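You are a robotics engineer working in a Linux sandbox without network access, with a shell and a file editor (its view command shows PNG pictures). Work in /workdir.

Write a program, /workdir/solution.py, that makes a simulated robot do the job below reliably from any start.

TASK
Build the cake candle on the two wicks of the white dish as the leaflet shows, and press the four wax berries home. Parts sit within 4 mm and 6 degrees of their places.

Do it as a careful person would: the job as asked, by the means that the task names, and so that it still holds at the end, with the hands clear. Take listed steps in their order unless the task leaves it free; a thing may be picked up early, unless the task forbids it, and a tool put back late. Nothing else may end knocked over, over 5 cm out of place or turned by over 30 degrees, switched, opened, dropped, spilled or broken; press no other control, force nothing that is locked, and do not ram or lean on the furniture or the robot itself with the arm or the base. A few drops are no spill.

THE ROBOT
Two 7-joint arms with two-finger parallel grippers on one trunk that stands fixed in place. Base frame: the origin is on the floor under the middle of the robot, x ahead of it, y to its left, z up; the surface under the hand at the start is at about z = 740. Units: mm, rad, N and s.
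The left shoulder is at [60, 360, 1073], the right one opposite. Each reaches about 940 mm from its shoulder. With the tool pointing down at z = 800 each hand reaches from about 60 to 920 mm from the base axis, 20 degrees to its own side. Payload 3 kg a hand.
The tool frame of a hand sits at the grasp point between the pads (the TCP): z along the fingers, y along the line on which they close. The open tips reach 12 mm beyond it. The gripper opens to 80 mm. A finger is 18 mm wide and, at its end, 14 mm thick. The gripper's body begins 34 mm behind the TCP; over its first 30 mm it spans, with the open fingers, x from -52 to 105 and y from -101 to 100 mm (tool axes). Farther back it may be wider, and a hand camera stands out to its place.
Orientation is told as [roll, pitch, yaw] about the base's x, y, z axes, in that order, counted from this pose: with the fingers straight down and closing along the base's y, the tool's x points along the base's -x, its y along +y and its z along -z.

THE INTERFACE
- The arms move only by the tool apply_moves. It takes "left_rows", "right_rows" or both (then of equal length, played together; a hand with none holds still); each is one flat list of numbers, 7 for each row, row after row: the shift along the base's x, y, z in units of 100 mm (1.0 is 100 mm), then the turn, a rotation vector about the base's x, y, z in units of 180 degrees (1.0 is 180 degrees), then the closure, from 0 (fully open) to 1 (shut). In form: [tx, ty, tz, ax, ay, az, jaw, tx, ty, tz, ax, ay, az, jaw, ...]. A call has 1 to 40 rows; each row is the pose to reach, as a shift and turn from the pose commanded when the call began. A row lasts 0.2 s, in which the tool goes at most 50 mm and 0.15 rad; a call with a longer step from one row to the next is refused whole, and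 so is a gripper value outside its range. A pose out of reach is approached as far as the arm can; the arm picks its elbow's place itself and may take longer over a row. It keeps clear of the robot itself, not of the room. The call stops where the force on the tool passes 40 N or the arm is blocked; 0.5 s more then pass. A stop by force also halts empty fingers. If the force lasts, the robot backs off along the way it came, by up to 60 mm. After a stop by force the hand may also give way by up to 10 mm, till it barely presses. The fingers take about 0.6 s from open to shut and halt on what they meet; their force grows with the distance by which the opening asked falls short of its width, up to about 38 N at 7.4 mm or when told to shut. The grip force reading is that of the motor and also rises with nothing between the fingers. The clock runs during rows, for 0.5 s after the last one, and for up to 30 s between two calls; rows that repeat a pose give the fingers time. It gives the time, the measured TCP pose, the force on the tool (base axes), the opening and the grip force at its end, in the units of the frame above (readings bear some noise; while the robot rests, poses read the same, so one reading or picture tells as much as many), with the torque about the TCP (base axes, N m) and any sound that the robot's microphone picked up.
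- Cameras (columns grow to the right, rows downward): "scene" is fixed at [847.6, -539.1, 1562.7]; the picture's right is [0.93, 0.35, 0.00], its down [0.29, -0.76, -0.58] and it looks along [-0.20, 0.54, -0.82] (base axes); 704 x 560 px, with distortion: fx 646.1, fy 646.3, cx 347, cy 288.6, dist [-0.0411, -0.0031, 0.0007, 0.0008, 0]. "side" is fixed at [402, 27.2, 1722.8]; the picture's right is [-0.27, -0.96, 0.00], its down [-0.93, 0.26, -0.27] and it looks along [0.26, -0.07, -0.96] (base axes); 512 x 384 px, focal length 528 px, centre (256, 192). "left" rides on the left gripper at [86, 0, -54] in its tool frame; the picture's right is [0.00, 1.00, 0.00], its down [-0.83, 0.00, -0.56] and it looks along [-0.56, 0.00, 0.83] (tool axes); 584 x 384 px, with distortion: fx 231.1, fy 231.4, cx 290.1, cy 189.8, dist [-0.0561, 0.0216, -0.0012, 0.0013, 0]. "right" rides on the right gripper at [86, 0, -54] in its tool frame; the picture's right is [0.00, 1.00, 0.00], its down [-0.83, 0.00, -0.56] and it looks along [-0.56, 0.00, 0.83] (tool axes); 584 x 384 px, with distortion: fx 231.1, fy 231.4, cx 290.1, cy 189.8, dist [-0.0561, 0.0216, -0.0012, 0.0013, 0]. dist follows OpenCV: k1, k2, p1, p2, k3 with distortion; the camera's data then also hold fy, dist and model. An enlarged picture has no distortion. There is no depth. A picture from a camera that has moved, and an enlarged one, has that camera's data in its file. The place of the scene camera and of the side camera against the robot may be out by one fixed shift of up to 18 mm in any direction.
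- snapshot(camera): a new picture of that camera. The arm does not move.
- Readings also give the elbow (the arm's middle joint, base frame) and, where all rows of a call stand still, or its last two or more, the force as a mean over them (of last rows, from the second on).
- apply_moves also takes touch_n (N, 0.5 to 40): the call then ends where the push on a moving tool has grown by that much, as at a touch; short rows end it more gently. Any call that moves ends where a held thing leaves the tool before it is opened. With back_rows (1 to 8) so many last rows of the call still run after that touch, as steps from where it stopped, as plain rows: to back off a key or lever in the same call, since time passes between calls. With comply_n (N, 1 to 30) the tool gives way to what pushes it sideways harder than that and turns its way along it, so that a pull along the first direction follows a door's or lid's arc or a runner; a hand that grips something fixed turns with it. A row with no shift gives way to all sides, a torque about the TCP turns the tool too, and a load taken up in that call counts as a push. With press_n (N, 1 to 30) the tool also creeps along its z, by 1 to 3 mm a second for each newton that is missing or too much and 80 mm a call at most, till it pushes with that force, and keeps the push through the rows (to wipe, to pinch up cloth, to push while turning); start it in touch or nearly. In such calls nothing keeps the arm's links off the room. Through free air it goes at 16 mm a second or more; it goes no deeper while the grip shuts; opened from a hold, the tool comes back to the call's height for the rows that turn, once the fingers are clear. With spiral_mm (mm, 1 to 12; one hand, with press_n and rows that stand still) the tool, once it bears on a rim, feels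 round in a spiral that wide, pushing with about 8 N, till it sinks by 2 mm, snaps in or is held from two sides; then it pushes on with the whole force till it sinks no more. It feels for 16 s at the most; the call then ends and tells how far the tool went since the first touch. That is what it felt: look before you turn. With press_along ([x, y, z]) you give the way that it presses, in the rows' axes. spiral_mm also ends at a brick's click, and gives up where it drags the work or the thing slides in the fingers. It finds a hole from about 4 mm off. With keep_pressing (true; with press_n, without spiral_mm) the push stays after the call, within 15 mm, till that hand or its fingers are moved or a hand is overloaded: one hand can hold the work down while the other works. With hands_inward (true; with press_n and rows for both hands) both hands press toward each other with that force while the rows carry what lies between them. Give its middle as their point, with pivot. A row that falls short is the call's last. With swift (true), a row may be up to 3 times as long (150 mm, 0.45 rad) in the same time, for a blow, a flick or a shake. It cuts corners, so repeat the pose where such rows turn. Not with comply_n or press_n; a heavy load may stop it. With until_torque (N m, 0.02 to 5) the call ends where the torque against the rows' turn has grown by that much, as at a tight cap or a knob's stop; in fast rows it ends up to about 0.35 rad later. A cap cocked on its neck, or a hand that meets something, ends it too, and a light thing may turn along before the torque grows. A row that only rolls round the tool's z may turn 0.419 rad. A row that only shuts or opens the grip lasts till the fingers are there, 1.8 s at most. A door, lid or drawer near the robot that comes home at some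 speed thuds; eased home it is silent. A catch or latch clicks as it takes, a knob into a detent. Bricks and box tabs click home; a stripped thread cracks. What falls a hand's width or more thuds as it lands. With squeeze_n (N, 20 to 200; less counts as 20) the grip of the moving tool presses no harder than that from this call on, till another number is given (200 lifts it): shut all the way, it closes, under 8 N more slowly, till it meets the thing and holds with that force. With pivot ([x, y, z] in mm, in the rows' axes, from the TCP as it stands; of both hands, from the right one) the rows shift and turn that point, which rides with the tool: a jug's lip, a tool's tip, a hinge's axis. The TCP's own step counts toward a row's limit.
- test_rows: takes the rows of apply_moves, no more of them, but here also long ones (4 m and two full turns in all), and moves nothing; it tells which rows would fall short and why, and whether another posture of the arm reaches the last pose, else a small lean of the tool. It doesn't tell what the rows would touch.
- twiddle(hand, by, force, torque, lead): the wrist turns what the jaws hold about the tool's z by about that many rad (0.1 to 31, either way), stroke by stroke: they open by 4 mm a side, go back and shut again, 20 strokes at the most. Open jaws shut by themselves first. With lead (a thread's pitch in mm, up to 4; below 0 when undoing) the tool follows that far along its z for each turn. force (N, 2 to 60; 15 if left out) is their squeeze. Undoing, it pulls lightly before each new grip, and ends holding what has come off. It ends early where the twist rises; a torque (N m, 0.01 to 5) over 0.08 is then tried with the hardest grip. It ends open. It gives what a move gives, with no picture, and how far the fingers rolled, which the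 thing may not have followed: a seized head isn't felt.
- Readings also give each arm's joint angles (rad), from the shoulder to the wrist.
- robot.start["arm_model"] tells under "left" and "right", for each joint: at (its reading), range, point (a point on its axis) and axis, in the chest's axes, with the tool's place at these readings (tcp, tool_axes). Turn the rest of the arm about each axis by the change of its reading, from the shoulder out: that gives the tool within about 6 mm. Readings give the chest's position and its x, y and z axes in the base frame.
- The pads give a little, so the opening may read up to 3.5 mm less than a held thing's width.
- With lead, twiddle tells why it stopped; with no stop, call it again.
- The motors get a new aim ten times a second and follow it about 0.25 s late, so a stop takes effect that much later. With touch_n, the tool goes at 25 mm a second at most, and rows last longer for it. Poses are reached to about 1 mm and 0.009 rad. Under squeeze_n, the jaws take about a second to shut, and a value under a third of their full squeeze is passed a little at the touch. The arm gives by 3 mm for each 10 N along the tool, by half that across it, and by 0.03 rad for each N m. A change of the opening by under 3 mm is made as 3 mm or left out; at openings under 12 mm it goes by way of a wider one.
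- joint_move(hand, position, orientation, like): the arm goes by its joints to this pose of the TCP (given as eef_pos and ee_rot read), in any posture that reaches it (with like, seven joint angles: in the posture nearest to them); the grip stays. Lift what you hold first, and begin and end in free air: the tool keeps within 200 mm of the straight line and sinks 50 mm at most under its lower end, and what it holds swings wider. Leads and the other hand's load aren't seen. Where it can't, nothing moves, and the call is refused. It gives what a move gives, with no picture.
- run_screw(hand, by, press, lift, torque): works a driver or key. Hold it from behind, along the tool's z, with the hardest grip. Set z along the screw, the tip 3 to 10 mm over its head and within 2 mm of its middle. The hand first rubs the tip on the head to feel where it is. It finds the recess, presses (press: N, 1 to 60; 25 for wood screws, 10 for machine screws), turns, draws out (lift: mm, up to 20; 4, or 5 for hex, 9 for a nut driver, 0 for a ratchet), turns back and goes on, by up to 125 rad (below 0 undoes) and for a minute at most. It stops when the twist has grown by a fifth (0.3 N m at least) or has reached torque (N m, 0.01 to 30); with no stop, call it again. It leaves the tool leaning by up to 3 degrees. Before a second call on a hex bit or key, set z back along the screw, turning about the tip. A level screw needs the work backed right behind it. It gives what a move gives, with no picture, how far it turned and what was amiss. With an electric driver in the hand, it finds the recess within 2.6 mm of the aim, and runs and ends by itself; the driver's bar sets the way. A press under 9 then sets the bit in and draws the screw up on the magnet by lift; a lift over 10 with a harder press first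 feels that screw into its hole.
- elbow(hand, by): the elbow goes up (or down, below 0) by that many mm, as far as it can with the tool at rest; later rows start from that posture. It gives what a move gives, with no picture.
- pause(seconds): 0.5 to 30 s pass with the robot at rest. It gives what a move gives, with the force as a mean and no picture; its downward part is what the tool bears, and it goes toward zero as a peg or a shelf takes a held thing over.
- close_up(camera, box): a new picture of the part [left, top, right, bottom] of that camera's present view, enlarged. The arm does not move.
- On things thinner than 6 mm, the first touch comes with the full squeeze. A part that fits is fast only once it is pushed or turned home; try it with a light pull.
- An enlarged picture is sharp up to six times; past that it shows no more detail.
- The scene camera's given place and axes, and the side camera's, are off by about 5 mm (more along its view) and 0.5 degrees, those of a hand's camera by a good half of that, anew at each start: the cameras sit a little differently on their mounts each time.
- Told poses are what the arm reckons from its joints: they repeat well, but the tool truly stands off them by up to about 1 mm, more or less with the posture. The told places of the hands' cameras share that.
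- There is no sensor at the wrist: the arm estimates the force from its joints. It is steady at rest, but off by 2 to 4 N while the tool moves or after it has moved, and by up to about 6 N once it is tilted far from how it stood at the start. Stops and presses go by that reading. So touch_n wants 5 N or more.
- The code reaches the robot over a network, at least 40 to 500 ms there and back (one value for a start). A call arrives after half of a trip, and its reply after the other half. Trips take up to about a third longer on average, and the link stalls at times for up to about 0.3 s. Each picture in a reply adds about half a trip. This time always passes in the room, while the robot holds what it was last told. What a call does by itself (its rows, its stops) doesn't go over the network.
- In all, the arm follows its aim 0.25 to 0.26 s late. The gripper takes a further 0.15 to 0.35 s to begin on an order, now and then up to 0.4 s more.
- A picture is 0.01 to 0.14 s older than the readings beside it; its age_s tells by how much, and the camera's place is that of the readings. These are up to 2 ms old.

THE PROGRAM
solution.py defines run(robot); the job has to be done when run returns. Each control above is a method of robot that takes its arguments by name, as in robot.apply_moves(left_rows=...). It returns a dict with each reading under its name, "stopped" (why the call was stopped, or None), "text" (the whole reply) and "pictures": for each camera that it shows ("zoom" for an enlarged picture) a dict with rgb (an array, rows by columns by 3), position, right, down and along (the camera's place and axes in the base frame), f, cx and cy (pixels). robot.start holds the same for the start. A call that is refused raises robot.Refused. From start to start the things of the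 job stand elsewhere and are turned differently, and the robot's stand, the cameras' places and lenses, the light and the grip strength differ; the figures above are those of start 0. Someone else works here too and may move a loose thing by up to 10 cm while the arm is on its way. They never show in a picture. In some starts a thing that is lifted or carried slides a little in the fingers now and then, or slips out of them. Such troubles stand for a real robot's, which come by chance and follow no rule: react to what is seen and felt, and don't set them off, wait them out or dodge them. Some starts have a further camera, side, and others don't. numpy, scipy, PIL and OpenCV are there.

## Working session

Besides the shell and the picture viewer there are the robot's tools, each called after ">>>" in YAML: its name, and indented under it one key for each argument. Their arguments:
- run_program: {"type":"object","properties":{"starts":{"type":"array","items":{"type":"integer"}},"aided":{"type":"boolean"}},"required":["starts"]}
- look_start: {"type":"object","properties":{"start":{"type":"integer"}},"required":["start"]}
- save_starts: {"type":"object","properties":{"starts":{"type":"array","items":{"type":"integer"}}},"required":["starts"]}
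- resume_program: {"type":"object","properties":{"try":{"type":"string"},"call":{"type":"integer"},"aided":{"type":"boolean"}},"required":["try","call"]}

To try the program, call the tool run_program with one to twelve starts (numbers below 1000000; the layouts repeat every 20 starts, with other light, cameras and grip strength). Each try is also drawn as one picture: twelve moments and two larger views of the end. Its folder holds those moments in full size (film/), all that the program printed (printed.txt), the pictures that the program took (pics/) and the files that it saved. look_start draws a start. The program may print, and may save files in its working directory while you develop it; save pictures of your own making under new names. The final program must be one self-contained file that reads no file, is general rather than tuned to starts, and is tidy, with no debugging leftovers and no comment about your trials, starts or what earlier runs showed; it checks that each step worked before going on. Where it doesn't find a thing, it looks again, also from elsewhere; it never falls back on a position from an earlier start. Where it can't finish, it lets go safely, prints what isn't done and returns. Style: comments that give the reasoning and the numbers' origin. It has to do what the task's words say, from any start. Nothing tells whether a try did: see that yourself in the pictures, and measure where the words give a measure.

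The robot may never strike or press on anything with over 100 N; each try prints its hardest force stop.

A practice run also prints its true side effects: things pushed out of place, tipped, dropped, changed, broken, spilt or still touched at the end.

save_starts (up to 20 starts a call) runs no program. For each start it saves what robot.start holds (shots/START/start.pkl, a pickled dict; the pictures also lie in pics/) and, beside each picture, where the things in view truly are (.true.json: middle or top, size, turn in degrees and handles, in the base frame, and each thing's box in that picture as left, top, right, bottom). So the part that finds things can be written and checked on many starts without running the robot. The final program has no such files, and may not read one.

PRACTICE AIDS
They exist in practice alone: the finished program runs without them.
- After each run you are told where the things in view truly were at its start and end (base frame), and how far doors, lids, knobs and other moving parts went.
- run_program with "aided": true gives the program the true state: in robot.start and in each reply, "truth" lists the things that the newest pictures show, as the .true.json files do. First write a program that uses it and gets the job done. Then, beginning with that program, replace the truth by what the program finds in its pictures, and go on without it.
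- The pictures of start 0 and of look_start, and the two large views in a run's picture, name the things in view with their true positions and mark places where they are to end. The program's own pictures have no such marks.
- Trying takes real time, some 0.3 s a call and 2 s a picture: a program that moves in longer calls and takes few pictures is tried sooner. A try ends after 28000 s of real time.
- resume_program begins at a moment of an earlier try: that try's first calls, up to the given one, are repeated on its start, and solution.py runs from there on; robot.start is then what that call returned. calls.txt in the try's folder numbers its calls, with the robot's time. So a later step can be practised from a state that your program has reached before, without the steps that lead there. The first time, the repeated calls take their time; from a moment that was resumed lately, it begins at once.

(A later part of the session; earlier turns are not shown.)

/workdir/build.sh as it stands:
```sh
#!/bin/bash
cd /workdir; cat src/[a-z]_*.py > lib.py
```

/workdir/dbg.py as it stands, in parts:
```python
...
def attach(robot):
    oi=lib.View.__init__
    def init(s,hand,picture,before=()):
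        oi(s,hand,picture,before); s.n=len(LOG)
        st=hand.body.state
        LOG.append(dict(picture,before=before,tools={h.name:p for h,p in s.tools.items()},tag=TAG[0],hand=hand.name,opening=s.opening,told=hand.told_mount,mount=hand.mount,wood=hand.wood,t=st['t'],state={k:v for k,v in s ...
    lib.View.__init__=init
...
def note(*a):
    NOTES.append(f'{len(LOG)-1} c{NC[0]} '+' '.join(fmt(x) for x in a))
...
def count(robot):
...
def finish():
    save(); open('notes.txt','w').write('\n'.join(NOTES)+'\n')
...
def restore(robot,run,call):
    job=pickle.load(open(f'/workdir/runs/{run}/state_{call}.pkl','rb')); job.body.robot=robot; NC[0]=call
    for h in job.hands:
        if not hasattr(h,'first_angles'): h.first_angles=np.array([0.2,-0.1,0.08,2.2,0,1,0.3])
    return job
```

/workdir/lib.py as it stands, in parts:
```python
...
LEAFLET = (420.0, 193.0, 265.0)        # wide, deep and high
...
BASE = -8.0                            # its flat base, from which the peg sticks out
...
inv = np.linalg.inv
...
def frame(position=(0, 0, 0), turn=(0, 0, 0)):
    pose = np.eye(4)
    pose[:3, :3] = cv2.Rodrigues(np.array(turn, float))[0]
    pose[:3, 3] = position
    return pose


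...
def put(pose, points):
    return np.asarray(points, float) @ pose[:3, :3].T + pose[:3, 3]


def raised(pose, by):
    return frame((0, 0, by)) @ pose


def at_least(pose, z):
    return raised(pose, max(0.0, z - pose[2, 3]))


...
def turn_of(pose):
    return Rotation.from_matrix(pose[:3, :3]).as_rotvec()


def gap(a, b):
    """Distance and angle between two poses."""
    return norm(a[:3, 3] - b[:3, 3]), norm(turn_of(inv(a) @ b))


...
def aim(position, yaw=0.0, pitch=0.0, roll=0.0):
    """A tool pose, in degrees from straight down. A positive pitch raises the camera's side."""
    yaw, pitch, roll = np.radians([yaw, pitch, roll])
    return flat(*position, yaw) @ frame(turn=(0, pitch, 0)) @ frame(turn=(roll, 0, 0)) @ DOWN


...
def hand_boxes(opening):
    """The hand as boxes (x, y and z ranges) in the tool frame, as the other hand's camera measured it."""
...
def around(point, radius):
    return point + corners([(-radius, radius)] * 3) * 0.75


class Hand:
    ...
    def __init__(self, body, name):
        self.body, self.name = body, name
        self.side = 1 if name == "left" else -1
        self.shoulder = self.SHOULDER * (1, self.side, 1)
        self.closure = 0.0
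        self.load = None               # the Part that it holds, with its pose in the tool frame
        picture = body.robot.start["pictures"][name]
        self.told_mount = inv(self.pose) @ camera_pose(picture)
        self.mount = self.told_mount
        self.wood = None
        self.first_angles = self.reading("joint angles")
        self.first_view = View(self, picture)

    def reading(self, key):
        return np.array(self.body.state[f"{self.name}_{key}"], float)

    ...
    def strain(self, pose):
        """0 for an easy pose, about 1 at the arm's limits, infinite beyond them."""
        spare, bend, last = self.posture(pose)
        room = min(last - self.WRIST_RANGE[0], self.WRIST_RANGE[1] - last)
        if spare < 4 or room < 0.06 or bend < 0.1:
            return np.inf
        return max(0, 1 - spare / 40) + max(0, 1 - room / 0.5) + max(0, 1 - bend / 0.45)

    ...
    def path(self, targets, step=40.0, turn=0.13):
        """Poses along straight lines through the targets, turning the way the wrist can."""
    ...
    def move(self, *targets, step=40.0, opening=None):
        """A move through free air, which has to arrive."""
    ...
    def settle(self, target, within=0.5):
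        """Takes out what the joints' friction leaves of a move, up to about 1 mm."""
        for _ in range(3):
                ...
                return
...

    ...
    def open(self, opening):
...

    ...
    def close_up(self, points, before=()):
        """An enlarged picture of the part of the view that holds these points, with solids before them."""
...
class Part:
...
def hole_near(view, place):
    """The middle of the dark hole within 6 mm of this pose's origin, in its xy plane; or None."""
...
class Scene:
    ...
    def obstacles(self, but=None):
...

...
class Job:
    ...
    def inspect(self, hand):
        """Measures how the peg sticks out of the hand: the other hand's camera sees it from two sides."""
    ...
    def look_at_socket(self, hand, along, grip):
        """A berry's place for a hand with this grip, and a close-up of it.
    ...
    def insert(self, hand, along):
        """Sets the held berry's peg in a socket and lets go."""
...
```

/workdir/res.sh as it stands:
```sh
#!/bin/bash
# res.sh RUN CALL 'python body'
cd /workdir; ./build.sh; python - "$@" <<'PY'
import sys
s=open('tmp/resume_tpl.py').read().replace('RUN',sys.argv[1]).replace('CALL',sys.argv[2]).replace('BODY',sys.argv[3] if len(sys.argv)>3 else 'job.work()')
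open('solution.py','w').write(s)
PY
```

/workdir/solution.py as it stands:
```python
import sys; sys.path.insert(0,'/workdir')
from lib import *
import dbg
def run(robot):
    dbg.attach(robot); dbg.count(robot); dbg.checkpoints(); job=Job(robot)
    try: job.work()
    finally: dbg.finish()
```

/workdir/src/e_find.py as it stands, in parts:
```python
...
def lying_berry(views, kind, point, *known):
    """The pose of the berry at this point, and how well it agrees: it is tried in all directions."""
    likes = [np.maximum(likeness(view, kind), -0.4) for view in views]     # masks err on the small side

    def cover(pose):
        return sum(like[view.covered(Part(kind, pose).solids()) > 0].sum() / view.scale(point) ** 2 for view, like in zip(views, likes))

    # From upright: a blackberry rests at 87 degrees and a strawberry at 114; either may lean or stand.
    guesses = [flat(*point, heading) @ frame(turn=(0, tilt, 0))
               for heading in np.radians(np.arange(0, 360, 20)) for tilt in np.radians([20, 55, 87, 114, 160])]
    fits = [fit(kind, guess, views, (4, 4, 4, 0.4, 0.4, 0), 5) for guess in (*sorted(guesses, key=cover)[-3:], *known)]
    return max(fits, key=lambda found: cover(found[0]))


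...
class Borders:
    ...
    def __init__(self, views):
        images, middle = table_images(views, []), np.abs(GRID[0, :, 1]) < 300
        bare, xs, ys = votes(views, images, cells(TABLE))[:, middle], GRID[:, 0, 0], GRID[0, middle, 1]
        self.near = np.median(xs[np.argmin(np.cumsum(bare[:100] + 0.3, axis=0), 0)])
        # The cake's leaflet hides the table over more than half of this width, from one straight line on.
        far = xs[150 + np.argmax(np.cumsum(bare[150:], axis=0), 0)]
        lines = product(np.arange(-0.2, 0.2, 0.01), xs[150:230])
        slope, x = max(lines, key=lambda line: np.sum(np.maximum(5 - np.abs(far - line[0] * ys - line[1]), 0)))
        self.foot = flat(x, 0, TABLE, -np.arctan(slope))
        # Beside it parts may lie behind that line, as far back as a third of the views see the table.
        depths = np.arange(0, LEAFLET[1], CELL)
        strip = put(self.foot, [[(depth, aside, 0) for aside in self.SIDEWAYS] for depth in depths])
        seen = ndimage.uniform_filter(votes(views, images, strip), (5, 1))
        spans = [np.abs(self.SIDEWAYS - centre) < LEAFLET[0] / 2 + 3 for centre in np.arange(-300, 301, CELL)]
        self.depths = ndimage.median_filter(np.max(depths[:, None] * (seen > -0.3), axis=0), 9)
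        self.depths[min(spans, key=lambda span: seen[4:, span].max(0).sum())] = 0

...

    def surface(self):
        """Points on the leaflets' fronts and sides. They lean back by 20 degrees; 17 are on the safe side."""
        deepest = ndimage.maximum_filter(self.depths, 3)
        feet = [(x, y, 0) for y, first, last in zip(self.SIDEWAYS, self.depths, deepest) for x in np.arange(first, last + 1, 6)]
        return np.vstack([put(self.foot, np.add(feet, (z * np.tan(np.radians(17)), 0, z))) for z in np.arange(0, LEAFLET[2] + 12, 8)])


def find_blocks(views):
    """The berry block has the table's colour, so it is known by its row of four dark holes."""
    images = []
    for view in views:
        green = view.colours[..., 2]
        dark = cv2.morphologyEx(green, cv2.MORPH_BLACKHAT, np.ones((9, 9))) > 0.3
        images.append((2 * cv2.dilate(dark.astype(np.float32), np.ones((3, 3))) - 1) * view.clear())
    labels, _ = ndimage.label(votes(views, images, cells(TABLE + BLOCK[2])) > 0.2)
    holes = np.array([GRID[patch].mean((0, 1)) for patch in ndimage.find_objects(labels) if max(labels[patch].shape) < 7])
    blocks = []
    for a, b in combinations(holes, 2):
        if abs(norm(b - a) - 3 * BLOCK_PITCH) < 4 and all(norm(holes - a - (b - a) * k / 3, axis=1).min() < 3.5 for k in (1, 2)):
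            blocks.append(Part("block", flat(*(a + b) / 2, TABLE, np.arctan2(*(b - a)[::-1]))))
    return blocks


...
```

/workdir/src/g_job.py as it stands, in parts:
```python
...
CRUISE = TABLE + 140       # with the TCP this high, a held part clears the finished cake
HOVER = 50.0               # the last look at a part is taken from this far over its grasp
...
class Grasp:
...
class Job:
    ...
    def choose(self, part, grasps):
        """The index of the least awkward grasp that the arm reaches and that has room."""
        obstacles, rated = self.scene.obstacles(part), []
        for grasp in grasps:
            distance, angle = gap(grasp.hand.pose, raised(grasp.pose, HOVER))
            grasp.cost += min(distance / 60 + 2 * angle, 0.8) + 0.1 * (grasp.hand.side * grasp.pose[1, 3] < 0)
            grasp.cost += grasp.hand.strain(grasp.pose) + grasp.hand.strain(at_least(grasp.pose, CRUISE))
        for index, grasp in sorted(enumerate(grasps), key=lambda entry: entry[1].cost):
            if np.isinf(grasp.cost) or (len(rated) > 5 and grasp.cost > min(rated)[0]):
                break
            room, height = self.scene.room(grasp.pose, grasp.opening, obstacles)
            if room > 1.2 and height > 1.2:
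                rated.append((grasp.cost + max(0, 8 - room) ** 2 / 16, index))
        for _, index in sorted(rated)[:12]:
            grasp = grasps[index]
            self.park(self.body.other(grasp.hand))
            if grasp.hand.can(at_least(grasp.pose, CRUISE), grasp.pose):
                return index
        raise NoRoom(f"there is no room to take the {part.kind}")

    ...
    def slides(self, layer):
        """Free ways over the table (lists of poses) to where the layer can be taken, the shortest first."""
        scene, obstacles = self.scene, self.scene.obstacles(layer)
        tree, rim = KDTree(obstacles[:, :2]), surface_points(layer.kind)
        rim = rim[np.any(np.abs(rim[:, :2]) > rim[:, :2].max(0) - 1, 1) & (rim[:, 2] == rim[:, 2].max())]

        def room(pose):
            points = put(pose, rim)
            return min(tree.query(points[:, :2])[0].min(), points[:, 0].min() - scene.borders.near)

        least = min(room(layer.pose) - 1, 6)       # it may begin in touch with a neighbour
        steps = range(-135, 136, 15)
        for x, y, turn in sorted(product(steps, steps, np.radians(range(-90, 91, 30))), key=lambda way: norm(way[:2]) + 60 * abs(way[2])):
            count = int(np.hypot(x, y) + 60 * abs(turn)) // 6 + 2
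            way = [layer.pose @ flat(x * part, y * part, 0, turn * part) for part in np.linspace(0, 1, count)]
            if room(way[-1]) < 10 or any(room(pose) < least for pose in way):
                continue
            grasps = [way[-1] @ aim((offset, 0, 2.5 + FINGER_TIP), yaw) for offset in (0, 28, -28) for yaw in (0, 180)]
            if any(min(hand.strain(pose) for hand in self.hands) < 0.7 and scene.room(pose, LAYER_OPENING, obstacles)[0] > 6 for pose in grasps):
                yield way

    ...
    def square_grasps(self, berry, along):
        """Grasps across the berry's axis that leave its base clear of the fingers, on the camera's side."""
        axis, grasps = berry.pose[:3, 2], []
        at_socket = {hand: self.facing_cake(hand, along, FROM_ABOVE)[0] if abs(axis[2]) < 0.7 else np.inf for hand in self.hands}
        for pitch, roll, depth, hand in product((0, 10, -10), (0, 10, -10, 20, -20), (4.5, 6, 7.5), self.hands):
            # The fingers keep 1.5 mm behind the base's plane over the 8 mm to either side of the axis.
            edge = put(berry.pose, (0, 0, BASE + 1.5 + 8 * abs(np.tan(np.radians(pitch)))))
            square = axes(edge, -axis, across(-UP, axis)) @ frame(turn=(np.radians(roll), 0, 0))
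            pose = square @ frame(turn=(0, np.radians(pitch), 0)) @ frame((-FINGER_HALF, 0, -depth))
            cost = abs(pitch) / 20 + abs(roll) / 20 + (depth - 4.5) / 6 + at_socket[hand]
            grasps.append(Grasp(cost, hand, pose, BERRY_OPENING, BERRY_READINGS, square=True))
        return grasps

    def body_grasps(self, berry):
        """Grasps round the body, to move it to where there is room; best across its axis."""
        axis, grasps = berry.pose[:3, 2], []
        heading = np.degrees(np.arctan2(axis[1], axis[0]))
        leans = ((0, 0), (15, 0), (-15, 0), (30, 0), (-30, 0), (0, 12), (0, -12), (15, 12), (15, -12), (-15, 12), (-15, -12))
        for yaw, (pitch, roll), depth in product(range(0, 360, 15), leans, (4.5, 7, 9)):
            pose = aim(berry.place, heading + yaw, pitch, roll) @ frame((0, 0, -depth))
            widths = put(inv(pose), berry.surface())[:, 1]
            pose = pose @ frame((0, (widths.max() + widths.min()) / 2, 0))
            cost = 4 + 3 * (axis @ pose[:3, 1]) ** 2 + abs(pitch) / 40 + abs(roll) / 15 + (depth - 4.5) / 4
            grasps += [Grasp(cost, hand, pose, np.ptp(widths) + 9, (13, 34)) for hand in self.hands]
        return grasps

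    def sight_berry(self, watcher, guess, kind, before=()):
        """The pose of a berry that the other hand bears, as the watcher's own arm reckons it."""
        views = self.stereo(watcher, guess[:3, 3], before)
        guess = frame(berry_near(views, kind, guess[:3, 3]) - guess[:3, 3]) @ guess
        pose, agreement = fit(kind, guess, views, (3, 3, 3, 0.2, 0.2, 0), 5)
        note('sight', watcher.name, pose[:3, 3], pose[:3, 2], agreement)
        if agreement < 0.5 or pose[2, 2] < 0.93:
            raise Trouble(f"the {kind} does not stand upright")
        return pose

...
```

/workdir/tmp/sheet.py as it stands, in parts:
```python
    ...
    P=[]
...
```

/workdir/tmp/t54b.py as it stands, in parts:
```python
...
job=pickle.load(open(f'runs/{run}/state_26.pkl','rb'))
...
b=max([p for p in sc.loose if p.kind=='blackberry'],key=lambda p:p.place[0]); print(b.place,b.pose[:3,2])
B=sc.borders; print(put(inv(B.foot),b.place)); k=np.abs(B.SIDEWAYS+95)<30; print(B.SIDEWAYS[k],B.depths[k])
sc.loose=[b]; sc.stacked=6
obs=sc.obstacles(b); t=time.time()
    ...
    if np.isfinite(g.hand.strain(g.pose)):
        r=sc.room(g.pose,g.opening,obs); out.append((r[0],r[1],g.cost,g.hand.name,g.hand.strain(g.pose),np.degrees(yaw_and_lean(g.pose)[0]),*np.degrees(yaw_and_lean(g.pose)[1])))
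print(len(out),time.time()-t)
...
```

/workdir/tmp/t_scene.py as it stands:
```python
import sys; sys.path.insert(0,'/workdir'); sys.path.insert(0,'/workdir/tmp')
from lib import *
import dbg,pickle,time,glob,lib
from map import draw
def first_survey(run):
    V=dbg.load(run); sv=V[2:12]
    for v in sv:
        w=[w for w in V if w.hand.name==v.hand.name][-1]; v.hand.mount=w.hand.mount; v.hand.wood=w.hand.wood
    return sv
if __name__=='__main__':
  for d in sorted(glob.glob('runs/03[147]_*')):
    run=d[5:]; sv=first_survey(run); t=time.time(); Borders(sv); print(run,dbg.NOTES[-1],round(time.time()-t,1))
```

View /workdir/tmp/s.png

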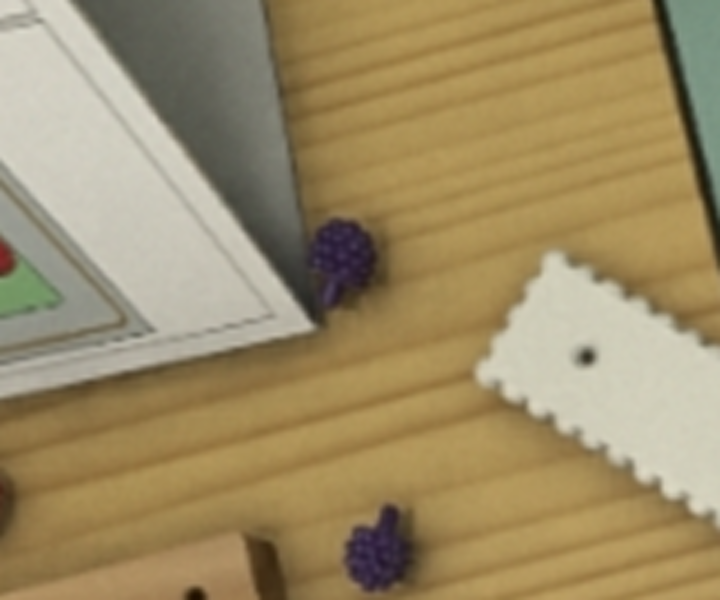

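```bash
cd /workdir && python - <<'E'
s=open('src/e_find.py').read()
s=s.replace("self.depths[min(spans, key=lambda span: seen[4:, span].max(0).sum())] = 0","self.depths[min(spans, key=lambda span: seen[2:4, span].sum())] = 0\n        note('leaflet', x, slope, self.SIDEWAYS[min(spans, key=lambda span: seen[2:4, span].sum())].mean())")
old=s[s.index("    def surface(self):\n        \"\"\"Points on the leaflets"):s.index('def find_blocks')]
s=s.replace(old,'''    def surface(self):
        """Points on the leaflets' two sheets. They lean by 20 degrees; 17 are on the safe side."""
        feet = np.c_[self.depths, self.SIDEWAYS, np.zeros(len(self.depths))]
        slope = np.tan(np.radians(17))
        return np.vstack([put(self.foot, feet + (x, 0, z)) for z in np.arange(0, LEAFLET[2] + 12, 8) for x in (z * slope, LEAFLET[1] - z * slope)])


''')
open('src/e_find.py','w').write(s)
s=open('src/g_job.py').read()
old=s[s.index("        leans = ((0, 0), (15, 0)"):s.index("    def sight_berry")]
s=s.replace(old,'''        leans = [(pitch, 0) for pitch in (0, 15, -15, 30, -30, 45, -45)] + list(product((0, 15, -15), (12, -12)))
        for yaw, (pitch, roll), depth, offset in product(range(0, 360, 15), leans, (4.5, 7, 9), (0, 4, -4)):
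            pose = aim(berry.place, heading + yaw, pitch, roll) @ frame((offset, 0, -depth))
            widths = put(inv(pose), surface)[:, 1]
            pose = pose @ frame((0, (widths.max() + widths.min()) / 2, 0))
            cost = 4 + 3 * (axis @ pose[:3, 1]) ** 2 + abs(pitch) / 40 + abs(roll) / 15 + (depth - 4.5) / 4 + abs(offset) / 4
            grasps += [Grasp(cost, hand, pose, np.ptp(widths) + 9, (13, 34)) for hand in self.hands]
        return grasps

''')
s=s.replace('''        axis, grasps = berry.pose[:3, 2], []
        heading =''','''        axis, surface, grasps = berry.pose[:3, 2], berry.surface(), []
        heading =''')
s=s.replace('''            return min(tree.query(points[:, :2])[0].min(), points[:, 0].min() - scene.borders.near)

        least = min(room(layer.pose) - 1, 6)       # it may begin in touch with a neighbour
''','''            return np.array([tree.query(points[:, :2])[0].min(), points[:, 0].min() - scene.borders.near])

        least = np.minimum(room(layer.pose) - 1, 6)        # it may begin in touch with a neighbour, or over the edge
''')
s=s.replace("if room(way[-1]) < 10 or any(room(pose) < least for pose in way):","if room(way[-1])[0] < 10 or any((room(pose) < least).any() for pose in way):")
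open('src/g_job.py','w').write(s)
E
./build.sh; sed -i 's/        r=sc.room(g.pose,g.opening,obs); out.append/        r=sc.room(g.pose,g.opening,obs)\n        if r[1]>1.2: out.append/' tmp/t54b.py; python tmp/t54b.py; python tmp/t_scene.py | grep -E "43|48|51|54|55|56|42"
```

```text
[ 836.30076126 -100.24633192  748.15352129] [ 0.77989721 -0.6251689   0.03040028]
[ 16.29272466 -99.55692538   8.15352129]
[-123. -120. -117. -114. -111. -108. -105. -102.  -99.  -96.  -93.  -90.
  -87.  -84.  -81.  -78.  -75.  -72.  -69.  -66.] [192. 192. 192. 192. 192. 192. 192. 192. 192. 192. 192. 192.   0.   0.
   0.   0.   0.   0.   0.   0.]
96 2.75140380859375
[2.01 2.50 9.50] right [0.57 -98.7 0.00 45.0 0.00]
[0.00 3.96 9.50] right [0.55 51.3 -0.00 -15.0 0.00]
[0.00 3.96 9.30] right [0.73 66.3 0.00 -15.0 0.00]
[0.00 3.96 9.30] right [1.24 -143.7 0.00 15.0 0.00]
[0.00 3.96 9.30] right [0.44 36.3 0.00 -15.0 0.00]
[0.00 3.96 8.75] right [0.52 -158.7 -0.00 15.0 0.00]
[0.00 3.96 8.75] right [0.41 21.3 0.00 -15.0 0.00]
[0.00 3.96 8.00] right [0.44 6.28 -0.00 -15.0 0.00]
031_start42 -1 c0 leaflet 879.0 -0.01 213.0 0.2
031_start43 -1 c0 leaflet 807.0 -0.02 84.0 0.2
034_start48 -1 c0 leaflet 768.0 0.05 48.0 0.3
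034_start51 -1 c0 leaflet 792.0 0.01 -39.0 0.2
037_start54 -1 c0 leaflet 825.0 0.05 123.0 0.2
037_start55 -1 c0 leaflet 783.0 -0.10 -30.0 0.2
037_start56 -1 c0 leaflet 807.0 -0.01 66.0 0.2
037_start59 -1 c0 leaflet 855.0 -0.01 -36.0 0.2
037_start69 -1 c0 leaflet 855.0 0.05 27.0 0.2
```

```bash
cd /workdir && cat >> tmp/t54b.py <<'E'
out=[]; hand=job.hands[1]; surf=b.surface()
near=obs[norm(obs-b.place,axis=1)<330]
for yaw,pitch,roll,depth,off in product(range(-180,180,10),(-45,-30,20,30,40,50,60),(0,-10,10),(4.5,7),(0,4,-4)):
    pose=aim(b.place,yaw,pitch,roll)@frame((off,0,-depth)); w=put(inv(pose),surf)[:,1]; pose=pose@frame((0,(w.max()+w.min())/2,0))
    st=min(h.strain(pose) for h in job.hands)
    if np.isfinite(st):
        r=sc.room(pose,np.ptp(w)+9,near)
        if r[1]>1.2 and r[0]>1: out.append((r[0],r[1],st,yaw,pitch,roll,depth,off,np.ptp(w),abs(b.pose[:3,2]@pose[:3,1])))
print(len(out))
for o in sorted(out,reverse=True)[:25]: print(dbg.fmt(list(o)))
E
python tmp/t54b.py | tail -26
```

```text
[ 836.30076126 -100.24633192  748.15352129] [ 0.77989721 -0.6251689   0.03040028]
[ 16.29272466 -99.55692538   8.15352129]
[-123. -120. -117. -114. -111. -108. -105. -102.  -99.  -96.  -93.  -90.
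  -87.  -84.  -81.  -78.  -75.  -72.  -69.  -66.] [192. 192. 192. 192. 192. 192. 192. 192. 192. 192. 192. 192.   0.   0.
   0.   0.   0.   0.   0.   0.]
96 2.8503782749176025
[2.01 2.50 9.50] right [0.57 -98.7 0.00 45.0 0.00]
[0.00 3.96 9.50] right [0.55 51.3 -0.00 -15.0 0.00]
[0.00 3.96 9.30] right [0.73 66.3 0.00 -15.0 0.00]
[0.00 3.96 9.30] right [1.24 -143.7 0.00 15.0 0.00]
[0.00 3.96 9.30] right [0.44 36.3 0.00 -15.0 0.00]
[0.00 3.96 8.75] right [0.52 -158.7 -0.00 15.0 0.00]
[0.00 3.96 8.75] right [0.41 21.3 0.00 -15.0 0.00]
[0.00 3.96 8.00] right [0.44 6.28 -0.00 -15.0 0.00]
0
```

```bash
cd /workdir && python - <<'E'
s=open('tmp/t54b.py').read()
s=s.replace("sc.loose=[b];","b.pose=raised(b.pose,TABLE-b.surface()[:,2].min()); print(b.place); sc.loose=[b];")
s+='''
for yaw,pitch in((-90,30),(-90,40),(-110,40),(-130,40),(90,-30),(60,-30),(90,-45)):
    pose=aim(b.place,yaw,pitch)@frame((0,0,-4.5)); boxes=hand_boxes(34); local=put(inv(pose),near)
    o=norm(np.maximum(np.maximum(boxes[:, None, :, 0] - local, local - boxes[:, None, :, 1]), 0),axis=2)
    print(yaw,pitch,np.round(o.min(1)),[round(h.strain(pose),1) for h in job.hands],round(sc.room(pose,34,near)[1],1), np.round(near[o.min(0).argmin()]))
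'''
open('tmp/t54b.py','w').write(s)
E
python tmp/t54b.py | tail -42
```

```text
[ 836.30076126 -100.24633192  748.15352129] [ 0.77989721 -0.6251689   0.03040028]
[ 16.29272466 -99.55692538   8.15352129]
[-123. -120. -117. -114. -111. -108. -105. -102.  -99.  -96.  -93.  -90.
  -87.  -84.  -81.  -78.  -75.  -72.  -69.  -66.] [192. 192. 192. 192. 192. 192. 192. 192. 192. 192. 192. 192.   0.   0.
   0.   0.   0.   0.   0.   0.]
[ 836.30076126 -100.24633192  749.19746942]
135 2.7927310466766357
[2.24 3.54 9.50] right [0.57 -98.7 0.00 45.0 0.00]
[1.99 2.13 9.00] right [0.58 -98.7 0.00 45.0 0.00]
[0.00 5.01 9.50] right [0.55 51.3 -0.00 -15.0 0.00]
[0.00 5.01 9.30] right [0.72 66.3 0.00 -15.0 0.00]
[0.00 5.01 9.30] right [1.24 -143.7 0.00 15.0 0.00]
[0.00 5.01 9.30] right [0.44 36.3 0.00 -15.0 0.00]
[0.00 5.01 8.75] right [0.51 -158.7 -0.00 15.0 0.00]
[0.00 5.01 8.75] right [0.40 21.3 0.00 -15.0 0.00]
2
[4.32 2.15 0.53 -100 50 0 7 4 26.8 0.88]
[2.17 2.15 0.17 -110 50 0 7 4 28.2 0.95]
-90 30 [ 27.  31.  32.   4.  17.  23.  16.  23.  15.  62.   1.   2.  28. 105.] [inf, inf] -1.8 [851. -67. 836.]
-90 40 [27. 32. 34.  4. 19. 25. 23. 36. 27. 66.  0.  7. 48. 98.] [inf, inf] -2.3 [850. -79. 836.]
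-110 40 [ 30.  35.  37.   0.  14.  20.  22.  38.  29.  63.   0.   4.  55. 122.] [inf, np.float64(0.3)] -2.3 [850. -82. 836.]
-130 40 [ 32.  37.  39.   0.   9.  15.  18.  38.  29.  58.   0.   5.  58. 106.] [inf, np.float64(0.2)] -2.3 [821. -87. 740.]
90 -30 [  4.  17.  23.  27.  31.  32.  16.  23.  15.   0. 101.  72.  28.  64.] [inf, inf] -1.8 [845. -88. 820.]
60 -30 [ 0. 10. 15. 31. 35. 37. 14. 26. 18.  0. 94. 72. 37. 55.] [inf, np.float64(0.2)] -1.8 [823. -87. 748.]
90 -45 [  5.  20.  26.  27.  33.  35.  26.  42.  33.  10. 101.  84.  58.  73.] [inf, inf] -28.6 [823. -87. 748.]
```

```bash
cd /workdir && python - <<'E'
s=open('src/g_job.py').read()
old=s[s.index("        obstacles, rated = self.scene.obstacles(part), []"):s.index("        for _, index in sorted(rated)[:12]:")]
s=s.replace(old,'''        obstacles, rated = self.scene.obstacles(part), []
        for index, grasp in sorted(enumerate(grasps), key=lambda entry: entry[1].cost):
            if np.isinf(grasp.cost) or (len(rated) > 5 and grasp.cost > min(rated)[0]):
                break
            hand = grasp.hand
            distance, angle = gap(hand.pose, raised(grasp.pose, HOVER))
            cost = grasp.cost + min(distance / 60 + 2 * angle, 0.8) + 0.1 * (hand.side * grasp.pose[1, 3] < 0)
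            cost += hand.strain(grasp.pose) + hand.strain(at_least(grasp.pose, CRUISE))
            room, height = self.scene.room(grasp.pose, grasp.opening, obstacles) if np.isfinite(cost) else (0, 0)
            if room > 1.2 and height > 1.2:
                rated.append((cost + max(0, 8 - room) ** 2 / 16, index))
''')
s=s.replace("for pitch in (0, 15, -15, 30, -30, 45, -45)]","for pitch in (0, 15, -15, 30, -30, 42, 52)]")
s=s.replace("product(range(0, 360, 15), leans, (4.5, 7, 9), (0, 4, -4))","product(range(0, 360, 10), leans, (4.5, 7, 9), (0, 4, -4))")
open('src/g_job.py','w').write(s)
s=open('src/e_find.py').read()
s=s.replace("    return max(fits, key=lambda found: cover(found[0]))\n","""    pose, agreement = max(fits, key=lambda found: cover(found[0]))
    return raised(pose, max(0, TABLE - Part(kind, pose).surface()[:, 2].min())), agreement
""")
open('src/e_find.py','w').write(s)
E
grep ">>" runs/037_start54/notes.txt | tail -14 | head -8; ./res.sh 037_start54 359 'job.up_to_date=False; job.achieve(lambda: False, lambda: job.add_berry(13.0,"blackberry"))'
```

```text
51 c316 >> press_home -13.0 blackberry
53 c332 >> add_berry 13.0 blackberry
63 c359 >> add_berry 13.0 blackberry
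73 c383 >> add_berry 13.0 blackberry
83 c409 >> add_berry 13.0 blackberry
93 c433 >> add_berry 13.0 blackberry
103 c458 >> add_berry -48.0 strawberry
105 c476 >> stand_up right
```

>>> resume_program:
  try: "037_start54"
  call: 359

```text
start 54: the program ran to its end; ended at 796 s after 165 calls; force stops 0; side effects: none; picture: runs/038_start54/film.png
truly, at the start (base frame, mm): wicked cake dish middle [635.0, 35.0, 787.0], turned -90.0 degrees; brown wax sponge middle [693.0, 227.0, 747.0], turned 153.0 degrees; wax cream layer middle [762.0, -189.0, 745.0], turned -136.0 degrees; pink wax sponge middle [566.0, -127.0, 747.0], turned 101.0 degrees; wax cream layer middle [537.0, 163.0, 745.0], turned -1.0 degrees; yellow wax sponge middle [530.0, 253.0, 747.0], turned -15.0 degrees; green wax icing middle [498.0, 18.0, 746.0], turned 162.0 degrees; wax strawberry middle [548.0, 94.0, 750.0], turned -143.0 degrees; wax blackberry middle [742.0, -89.0, 749.0], turned -29.0 degrees; wax blackberry middle [833.0, -99.0, 749.0], turned -127.0 degrees; wax strawberry middle [790.0, 45.0, 750.0], turned 7.0 degrees; unwicked tin middle [620.0, -358.0, 753.0], turned -90.0 degrees; unwicked tin middle [712.0, -358.0, 753.0], turned -90.0 degrees; wick bar middle [817.0, -338.0, 745.0], turned 0.0 degrees; red tape gun middle [603.0, 376.0, 769.0], turned 0.0 degrees; unwicked tin middle [620.0, -450.0, 753.0], turned -90.0 degrees
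truly, at the end (base frame, mm): wicked cake dish middle [636.0, 33.0, 787.0], turned -91.0 degrees; brown wax sponge middle [637.0, 33.0, 756.0], turned 89.0 degrees; wax cream layer middle [637.0, 33.0, 792.0], turned -91.0 degrees; pink wax sponge middle [636.0, 33.0, 780.0], turned 89.0 degrees; wax cream layer middle [637.0, 32.0, 768.0], turned 89.0 degrees; yellow wax sponge middle [637.0, 33.0, 804.0], turned -91.0 degrees; green wax icing middle [637.0, 33.0, 816.0], turned -91.0 degrees; wax strawberry middle [548.0, 94.0, 750.0], turned -143.0 degrees; wax blackberry middle [637.0, 20.0, 827.0], turned -92.0 degrees; wax blackberry middle [637.0, 46.0, 827.0], turned 75.0 degrees; wax strawberry middle [790.0, 45.0, 750.0], turned 7.0 degrees; berry block middle [740.0, 35.0, 748.0], turned -90.0 degrees; cake candle leaflet middle [926.0, 120.0, 873.0], turned -93.0 degrees; red tape gun middle [603.0, 376.0, 769.0], turned 0.0 degrees; brown carton right bottom flap middle [490.0, 555.0, 744.0], turned to -0.0 degrees (shut 90.0, open 0.0); brown carton back bottom flap middle [486.0, 585.0, 750.0], turned to 0.0 degrees (shut 90.0, open 0.0)
truly, parts that move: brown carton right bottom flap turns from 90 (shut) to 0 (open) degrees: -0 at the start, -0 to -0 on the way, -0 at the end; brown carton back bottom flap turns from 90 (shut) to 0 (open) degrees: 0 at the start, 0 to 0 on the way, 0 at the end; brown carton right wall turns from 90 (shut) to 0 (open) degrees: 2 at the start, 2 to 2 on the way, 2 at the end; brown carton back wall turns from 90 (shut) to 0 (open) degrees: 178 at the start, 178 to 178 on the way, 178 at the end; brown carton right top flap turns from 90 (shut) to 0 (open) degrees: -0 at the start, -0 to -0 on the way, -0 at the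 end
```

```bash
cd /workdir && grep -v slab runs/038_start54/notes.txt | head -14 | cut -c1-200; python tmp/sheet.py runs/038_start54 4 430 "[10,11,12,13]"
```

```text
9 c383 leaflet 825.0 0.05 123.0
9 c383 >> add_berry 13.0 blackberry
11 c393 measure blackberry [836.1 -101.3 751.2] [2.17 0.15] 87.2 0.93
11 c393 grasp right 9.17 False [833.7 -104.2 758.6] [0.00 52.0 0.00] [6.60 4.13]
11 c397 shut 20.4 16.2
11 c413 untwist right [-0.29 -0.35 0.14 2.50 0.06 1.00 -0.19] None
13 c422 measure blackberry [473.1 -15.7 750.6] [16.0 2.56] 85.7 0.82
15 c434 measure blackberry [474.5 -18.3 750.1] [3.03 0.06] 88.0 0.85
15 c434 grasp right 0.03 True [473.0 -16.5 754.7] [0.00 -2.04 0.00] [30.0 2.41]
15 c440 shut 17.5 16.1
15 c441 >> stand_up right
17 c453 sight left [581.4 82.7 901.6] [0.06 -0.03 1.00] 0.72
17 c453 peg [2.92 -0.22 -7.03]
17 c458 under -0.11 [-2.40 1.10 1.30] 12.9
```

View /workdir/tmp/s.png

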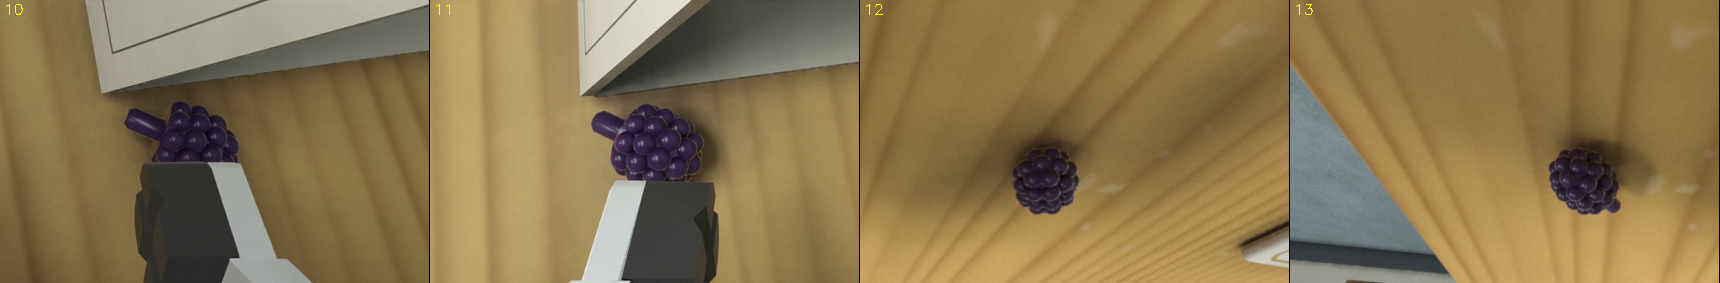

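```bash
cd /workdir && python - <<'E'
import glob,re,numpy as np
for d in sorted(glob.glob('runs/03[147]_*')):
    out=[]
    L=open(d+'/notes.txt').read().split('\n')
    step=''
    for l in L:
        if '>>' in l: step=l.split('>>')[1].strip()
        if ' held [' in l:
            v=[float(x) for x in re.findall(r'-?\d+\.?\d*',l.split('held')[1])]
            if max(map(abs,v[:3]))>2.2 or max(map(abs,v[3:6]))>2.5: out.append('held'+str(v))
        if ' inspect ' in l:
            v=np.array([float(x) for x in re.findall(r'-?\d+\.?\d*',l.split('inspect')[1])])
            if np.linalg.norm(v[:3]-v[3:6])>3 or abs(v[8])<0.985: out.append('insp'+str(np.round(v[3:6]-v[:3],1))+str(v[6:9]))
        if 'left the tool' in l or 'slipped' in l or 'thud' in l: out.append(l.split()[1]+' '+step+(' SLIP' if 'TROUBLE' in l else ' thud'))
        if re.search(r' (thread \d+|insert) ',l) and '>>' not in l:
            v=[float(x) for x in re.findall(r'-?\d+\.?\d*',l.split(' ',2)[2])]
            sh=v[1] if 'thread' in l else v[0]
            if sh>(8 if 'thread' in l else 3): out.append(l.split()[2]+'-miss')
    print(d[5:],out)
E
grep -h -B3 -A3 "c189 TROUBLE" runs/037_start58/notes.txt | cut -c1-100; sed -n 184,190p runs/037_start58/calls.txt
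```

```text
031_start40 ['held[3.55, -0.45, 1.59, -0.02, -0.62, -0.14, 0.77]', 'thread-miss', 'thread-miss', 'thread-miss', 'thread-miss', 'thread-miss', 'insert-miss', 'insert-miss', 'insert-miss', 'insert-miss', 'insert-miss']
031_start41 ['thread-miss', 'thread-miss', 'thread-miss', 'thread-miss', 'c146 thread left thud', 'c146 thread left SLIP', 'thread-miss', 'thread-miss', 'thread-miss', 'c633 insert left -48.0 thud', 'c633 insert left -48.0 SLIP', 'c634 insert left -48.0 thud']
031_start42 ['held[-1.78, 0.02, 2.26, -0.11, 1.21, -0.88, 0.71]', 'thread-miss', 'insert-miss', 'insert-miss', 'insert-miss']
031_start43 []
034_start44 []
034_start45 []
034_start46 []
034_start47 ['thread-miss']
034_start48 ['insert-miss']
034_start49 ['held[0.35, -0.7, -3.64, -0.05, 0.29, 0.1, 1.0]', 'c119 thread right thud', 'c119 thread right SLIP', 'c126 thread right SLIP']
034_start50 ['thread-miss', 'thread-miss', 'thread-miss', 'thread-miss', 'thread-miss', 'thread-miss', 'thread-miss', 'thread-miss', 'thread-miss', 'thread-miss', 'thread-miss', 'thread-miss', 'insert-miss', 'insert-miss']
034_start51 []
037_start52 ['held[-0.42, 0.25, -3.39, -0.01, 0.23, -0.07, 1.0]']
037_start53 ['c144 add_layer SLIP', 'insert-miss']
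037_start54 ['held[-3.6, -0.02, -1.5, 0.28, 5.24, 0.13, 0.94]', 'held[6.77, -0.06, -0.11, -0.05, 0.3, 0.48, 0.95]', 'thread-miss', 'thread-miss', 'held[-7.03, -0.01, 0.11, -0.01, -0.54, -0.06, 0.92]', 'held[5.91, -0.05, 0.15, 0.05, 0.26, 0.05, 0.91]', 'held[-0.16, 0.29, -5.54, -0.07, 0.14, -0.17, 1.0]', 'insert-miss', 'insert-miss']
037_start55 ['thread-miss', 'thread-miss', 'thread-miss', 'thread-miss', 'thread-miss', 'insert-miss', 'insert-miss', 'insert-miss', 'insert-miss', 'insert-miss', 'insert-miss']
037_start56 ['held[-1.79, 0.36, -6.77, -0.07, -0.6, -0.25, 0.99]', 'thread-miss', 'c208 thread right SLIP', 'insert-miss']
037_start57 ['held[0.66, -0.45, -2.6, 0.01, 0.41, -0.08, 0.93]']
037_start58 ['c95 add_layer SLIP', 'c189 add_layer thud', 'c189 add_layer SLIP', 'thread-miss', 'thread-miss', 'thread-miss', 'insert-miss']
037_start59 ['thread-miss', 'thread-miss', 'thread-miss', 'thread-miss', 'insert-miss']
037_start65 ['thread-miss', 'thread-miss', 'thread-miss']
037_start66 []
037_start69 ['c100 thread left SLIP', 'thread-miss', 'thread-miss', 'insert-miss', 'insert-miss', 'insert-miss', 'insert-miss', 'insert-miss', 'insert-miss', 'insert-miss', 'insert-miss', 'insert-miss', 'insert-miss', 'insert-miss', 'insert-miss', 'insert-miss', 'insert-miss']
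37 c180 grasp right 6.02 False [390.2 -78.0 759.3] [-0.00 30.0 0.00] [2.99 4.43]
37 c184 shut 19.2 21.0
37 c189 SOUND [heard: thud]
37 c189 TROUBLE the strawberry slipped out of the right hand
47 c220 untwist right [-0.03 -0.36 -0.10 2.50 -0.04 0.98 -0.11] None
47 c220 slab dish 1.25 [588.0 57.0]
47 c220 face cream 0.00
184 290.6 s pause
185 291.8 s apply_moves
186 292.1 s test_rows
187 293.3 s apply_moves
188 295.4 s apply_moves
189 297.6 s apply_moves
190 298.5 s apply_moves
```

```bash
cd /workdir && grep -E "insert|inspect|hole|icing|stands|TROUBLE" runs/037_start69/notes.txt | sed -n '/>> insert/,$p' | cut -c1-130 | head -70
```

```text
66 c389 >> insert right -13.0
69 c401 inspect [0.12 -0.41 5.97] [0.60 0.13 6.15] [0.02 -0.02 -1.00] [0.31 0.43 22.9] 0.79
70 c408 icing [0.09 -1.31 1.01] 1.00
71 c409 hole [-0.34 -0.12 0.00] 28.2
71 c415 insert 7.77 [0.70 -1.00 1.20] 17.4
74 c428 inspect [0.60 0.13 6.15] [0.53 0.22 6.25] [0.01 -0.03 -1.00] [0.29 0.73 23.0] 0.73
75 c435 icing [0.11 -0.72 1.01] 1.00
76 c436 hole [-0.21 -0.54 0.00] 28.0
76 c442 insert 7.56 [-0.50 -0.10 2.50] 17.4
79 c455 inspect [0.53 0.22 6.25] [0.48 0.23 6.30] [0.00 -0.02 -1.00] [0.41 0.54 23.1] 0.74
80 c462 icing [-0.38 0.16 0.84] 1.00
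81 c463 hole [-0.54 -0.69 0.00] 27.9
81 c469 insert 7.03 [-0.50 -0.10 0.40] 17.4
81 c475 insert 7.35 [-0.50 -0.50 0.70] 17.4
81 c481 insert 7.60 [-0.70 0.00 1.90] 17.4
81 c487 insert 8.23 [-0.90 -0.50 3.10] 17.4
81 c490 insert 0.62 [-2.50 -1.10 3.60] 17.7
82 c496 icing [0.62 1.22 0.87] 1.00
83 c497 stands [1.11 -0.15 1.02] 0.75
91 c590 >> insert right 13.0
94 c602 inspect [0.53 -0.33 6.37] [0.67 -0.03 6.84] [0.02 -0.02 -1.00] [0.36 0.30 23.6] 0.81
95 c610 icing [0.05 -0.90 0.91] 1.00
96 c611 hole [-0.53 -0.56 0.00] 27.6
96 c616 insert 6.00 [-1.10 -1.40 0.80] 17.7
99 c629 inspect [0.67 -0.03 6.84] [0.54 -0.13 7.04] [-0.01 -0.01 -1.00] [0.68 -0.01 23.8] 0.76
100 c636 icing [-0.29 -0.07 1.01] 1.00
101 c637 hole [-0.56 -0.47 0.00] 27.9
101 c643 insert 6.08 [-0.50 -0.50 2.20] 17.7
104 c656 inspect [0.54 -0.13 7.04] [0.33 -0.21 7.10] [-0.02 -0.00 -1.00] [0.61 -0.16 23.9] 0.75
105 c663 icing [-0.30 -0.07 1.02] 1.00
106 c664 hole [-0.72 -0.34 0.00] 27.8
106 c670 insert 0.41 [-0.30 -0.20 2.90] 17.7
107 c676 icing [-0.03 -0.09 0.77] 0.98
108 c677 stands [1.16 0.23 1.03] 0.75
114 c736 >> insert right -48.0
117 c748 inspect [0.21 -0.52 6.16] [0.16 -0.06 5.67] [0.05 -0.01 -1.00] [-0.77 0.17 22.4] 0.95
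118 c756 icing [-1.81 0.16 0.45] 1.00
119 c757 hole [-2.23 -0.62 0.00] 28.1
119 c763 insert 8.27 [-1.30 -1.80 2.10] 19.1
122 c776 inspect [0.16 -0.06 5.67] [-0.13 -0.01 5.80] [0.05 -0.02 -1.00] [-0.97 0.30 22.6] 0.93
123 c783 icing [-0.27 -0.04 0.45] 1.00
124 c784 hole [-2.55 -0.43 0.00] 28.3
124 c790 insert 7.92 [-1.00 -1.00 -0.40] 19.1
127 c803 inspect [-0.13 -0.01 5.80] [-0.04 -0.03 5.74] [0.06 -0.01 -1.00] [-0.97 0.18 22.5] 0.96
128 c810 icing [0.14 0.07 0.45] 1.00
129 c811 hole [-2.49 -0.56 0.00] 28.4
129 c816 insert 6.97 [-1.10 0.00 3.00] 19.1
129 c819 insert 8.38 [-2.10 -0.10 1.30] 19.1
129 c822 insert 8.98 [-1.60 -1.00 1.00] 19.1
129 c828 insert 8.78 [-1.50 1.00 0.80] 19.1
129 c834 insert 1.08 [0.10 -0.50 2.60] 19.1
130 c840 icing [2.39 0.95 0.98] 1.00
131 c841 stands [1.57 -0.05 1.02] 0.98
137 c908 >> insert left 48.0
140 c920 inspect [0.16 0.21 6.03] [-0.65 0.03 6.14] [-0.02 -0.02 -1.00] [-0.38 0.42 22.9] 0.92
141 c927 icing [1.00 1.81 0.61] 0.99
142 c928 hole [-0.03 -0.41 0.00] 28.1
142 c931 insert 0.69 [0.10 -3.10 3.30] 19.4
143 c937 icing [0.28 -0.30 0.54] 0.98
144 c938 stands [0.96 -0.29 1.04] 1.00
```

```bash
cd /workdir && grep -E "thread|held|hole| dish \[|grasp" runs/034_start50/notes.txt | cut -c1-110 | head -64
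```

```text
12 c31 grasp left 0.54 False [652.9 250.2 754.8] [0.00 0.00 0.00] [27.0 2.78]
12 c39 >> thread left
13 c43 held [0.59 -0.74 0.07] [0.20 -0.22 -0.02] 0.99
13 c43 dish [599.1 48.1 740.0] [0.30 0.00] 1.00
13 c48 thread 30 -0.97 [0.80 -0.50 -0.60]
15 c61 grasp right 0.33 False [468.6 -3.52 754.2] [0.00 0.00 0.00] [6.52 2.19]
15 c69 >> thread right
16 c73 hole [-1.09 -0.02 0.00] 18.7
16 c73 held [-1.25 0.37 0.47] [0.01 0.14 0.24] 0.91
16 c73 dish [600.5 48.7 740.0] [1.45 0.00] 1.00
16 c76 thread 18 50.5 [-0.90 -0.60 -2.10]
17 c78 hole [-1.19 -0.01 0.00] 19.2
17 c78 held [-0.13 0.03 -0.03] [0.09 0.04 -0.04] 0.90
17 c78 dish [600.4 49.0 740.0] [0.29 0.00] 1.00
17 c82 thread 18 51.8 [-0.60 -1.00 -1.40]
18 c84 hole [-1.20 -0.01 0.00] 18.7
18 c84 held [0.01 -0.01 -0.02] [0.07 0.09 -0.03] 0.90
18 c84 dish [600.4 49.2 740.1] [0.20 0.00] 0.98
18 c89 thread 18 52.7 [-0.30 0.20 -1.60]
19 c91 hole [-1.12 0.09 0.00] 19.6
19 c91 held [0.03 -0.02 0.01] [0.09 0.10 0.04] 0.90
19 c91 dish [600.7 48.8 740.1] [0.54 0.00] 1.00
19 c96 thread 18 0.14 [-0.40 0.00 -1.00]
21 c109 grasp left 0.13 False [452.9 -111.8 754.5] [0.00 0.00 0.00] [30.0 2.49]
21 c114 >> thread left
22 c118 held [-0.30 0.02 0.48] [-0.01 -0.21 -0.09] 1.00
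22 c118 dish [599.9 48.1 740.1] [1.07 0.01] 1.00
22 c123 thread 6 -0.03 [1.30 0.40 0.60]
24 c135 grasp right 0.00 False [393.4 259.3 754.4] [0.00 0.00 0.00] [19.1 2.45]
24 c143 >> thread right
25 c147 hole [-1.10 -0.21 0.00] 19.2
25 c147 held [-1.81 -0.47 0.29] [-0.06 0.28 0.28] 0.90
25 c147 dish [601.0 48.7 740.1] [1.33 0.00] 1.00
25 c152 thread 0 45.6 [-0.40 -0.30 -2.90]
26 c154 hole [-1.27 -0.04 0.00] 21.0
26 c154 held [0.24 -0.07 -0.15] [0.12 -0.09 0.40] 0.89
26 c154 dish [603.8 48.7 740.1] [2.72 0.01] 0.97
26 c159 thread 0 45.2 [-1.40 1.20 -1.80]
27 c161 hole [-1.26 0.09 0.00] 20.9
27 c161 held [0.07 -0.05 -0.06] [0.11 0.06 -0.07] 0.94
27 c161 dish [603.8 48.9 740.1] [0.21 0.00] 1.00
27 c163 thread 0 47.3 [-0.70 -1.20 -0.80]
28 c165 hole [-1.19 0.01 0.00] 20.9
28 c165 held [0.12 0.04 -0.06] [0.06 0.10 0.01] 0.93
28 c165 dish [604.0 48.8 740.1] [0.27 0.00] 0.95
28 c168 thread 0 0.03 [-0.70 0.20 -1.10]
30 c177 grasp right 0.02 False [455.0 108.8 754.5] [0.00 0.00 0.00] [30.0 2.52]
30 c182 >> thread right
31 c186 held [-0.99 0.09 0.05] [0.18 -0.41 0.10] 1.00
31 c186 dish [604.0 48.6 740.1] [0.14 0.00] 0.95
31 c190 thread 0 34.8 [-1.80 -0.90 -3.10]
32 c192 held [-0.06 0.06 0.05] [0.11 0.01 0.06] 1.00
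32 c192 dish [603.9 48.9 740.1] [0.26 0.00] 0.97
32 c194 thread 0 34.9 [-1.00 -2.60 -3.80]
33 c196 held [0.04 0.01 0.01] [0.06 -0.13 0.03] 1.00
33 c196 dish [603.8 48.9 740.1] [0.06 0.00] 0.97
33 c199 thread 0 35.9 [-0.60 -1.00 -1.90]
34 c201 held [0.05 0.01 0.00] [0.05 -0.05 0.01] 1.00
34 c201 dish [604.0 48.8 740.1] [0.14 0.00] 0.98
34 c206 thread 0 -0.10 [-1.50 -0.50 -1.40]
36 c215 grasp right 0.01 False [614.5 -147.4 754.9] [0.00 0.00 0.00] [30.0 2.89]
36 c223 >> thread right
37 c227 held [-1.31 0.59 0.19] [0.04 -0.28 0.02] 1.00
37 c227 dish [604.4 48.7 740.1] [0.44 0.00] 1.00
```

```bash
cd /workdir && ./build.sh && cat > solution.py <<'E'
import sys; sys.path.insert(0,'/workdir')
from lib import *
import dbg
np.set_printoptions(precision=2,suppress=True)
def run(robot):
    dbg.attach(robot); dbg.count(robot); job=dbg.restore(robot,'037_start69',736)
    hand=job.hands[1]; along=-48.; berry=hand.load
    try:
        print('mount err',(inv(hand.told_mount)@hand.mount)[:3,3],np.degrees(turn_of(inv(hand.told_mount)@hand.mount)))
        job.inspect(hand)
        place,view=job.look_at_socket(hand,along,inv(berry.pose))
        hole=hole_near(view,raised(place,BASE-0.6)); print('look',hole,hand.pose[:3,3],hand.reading('joint angles'), 'place',place[:3,3],place[:3,0])
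        p0=place; place=place@frame(hole)
        for off in((-25,0,45),(0,0,45),(0,0,25),(0,0,16),(0,8,16),(0,-8,16),(0,0,16),(0,0,45)):
            over=place@frame(off)@inv(berry.pose); hand.move(over,step=10); hand.settle(over,0.4)
            v=hand.close_up(around(put(p0,(0,0,BASE+6)),22)); print(off,hole_near(v,raised(p0,BASE-0.6)),gap(hand.pose,over),hand.reading('joint angles'))
    finally: dbg.finish()
E
```

```text
(no output)
```

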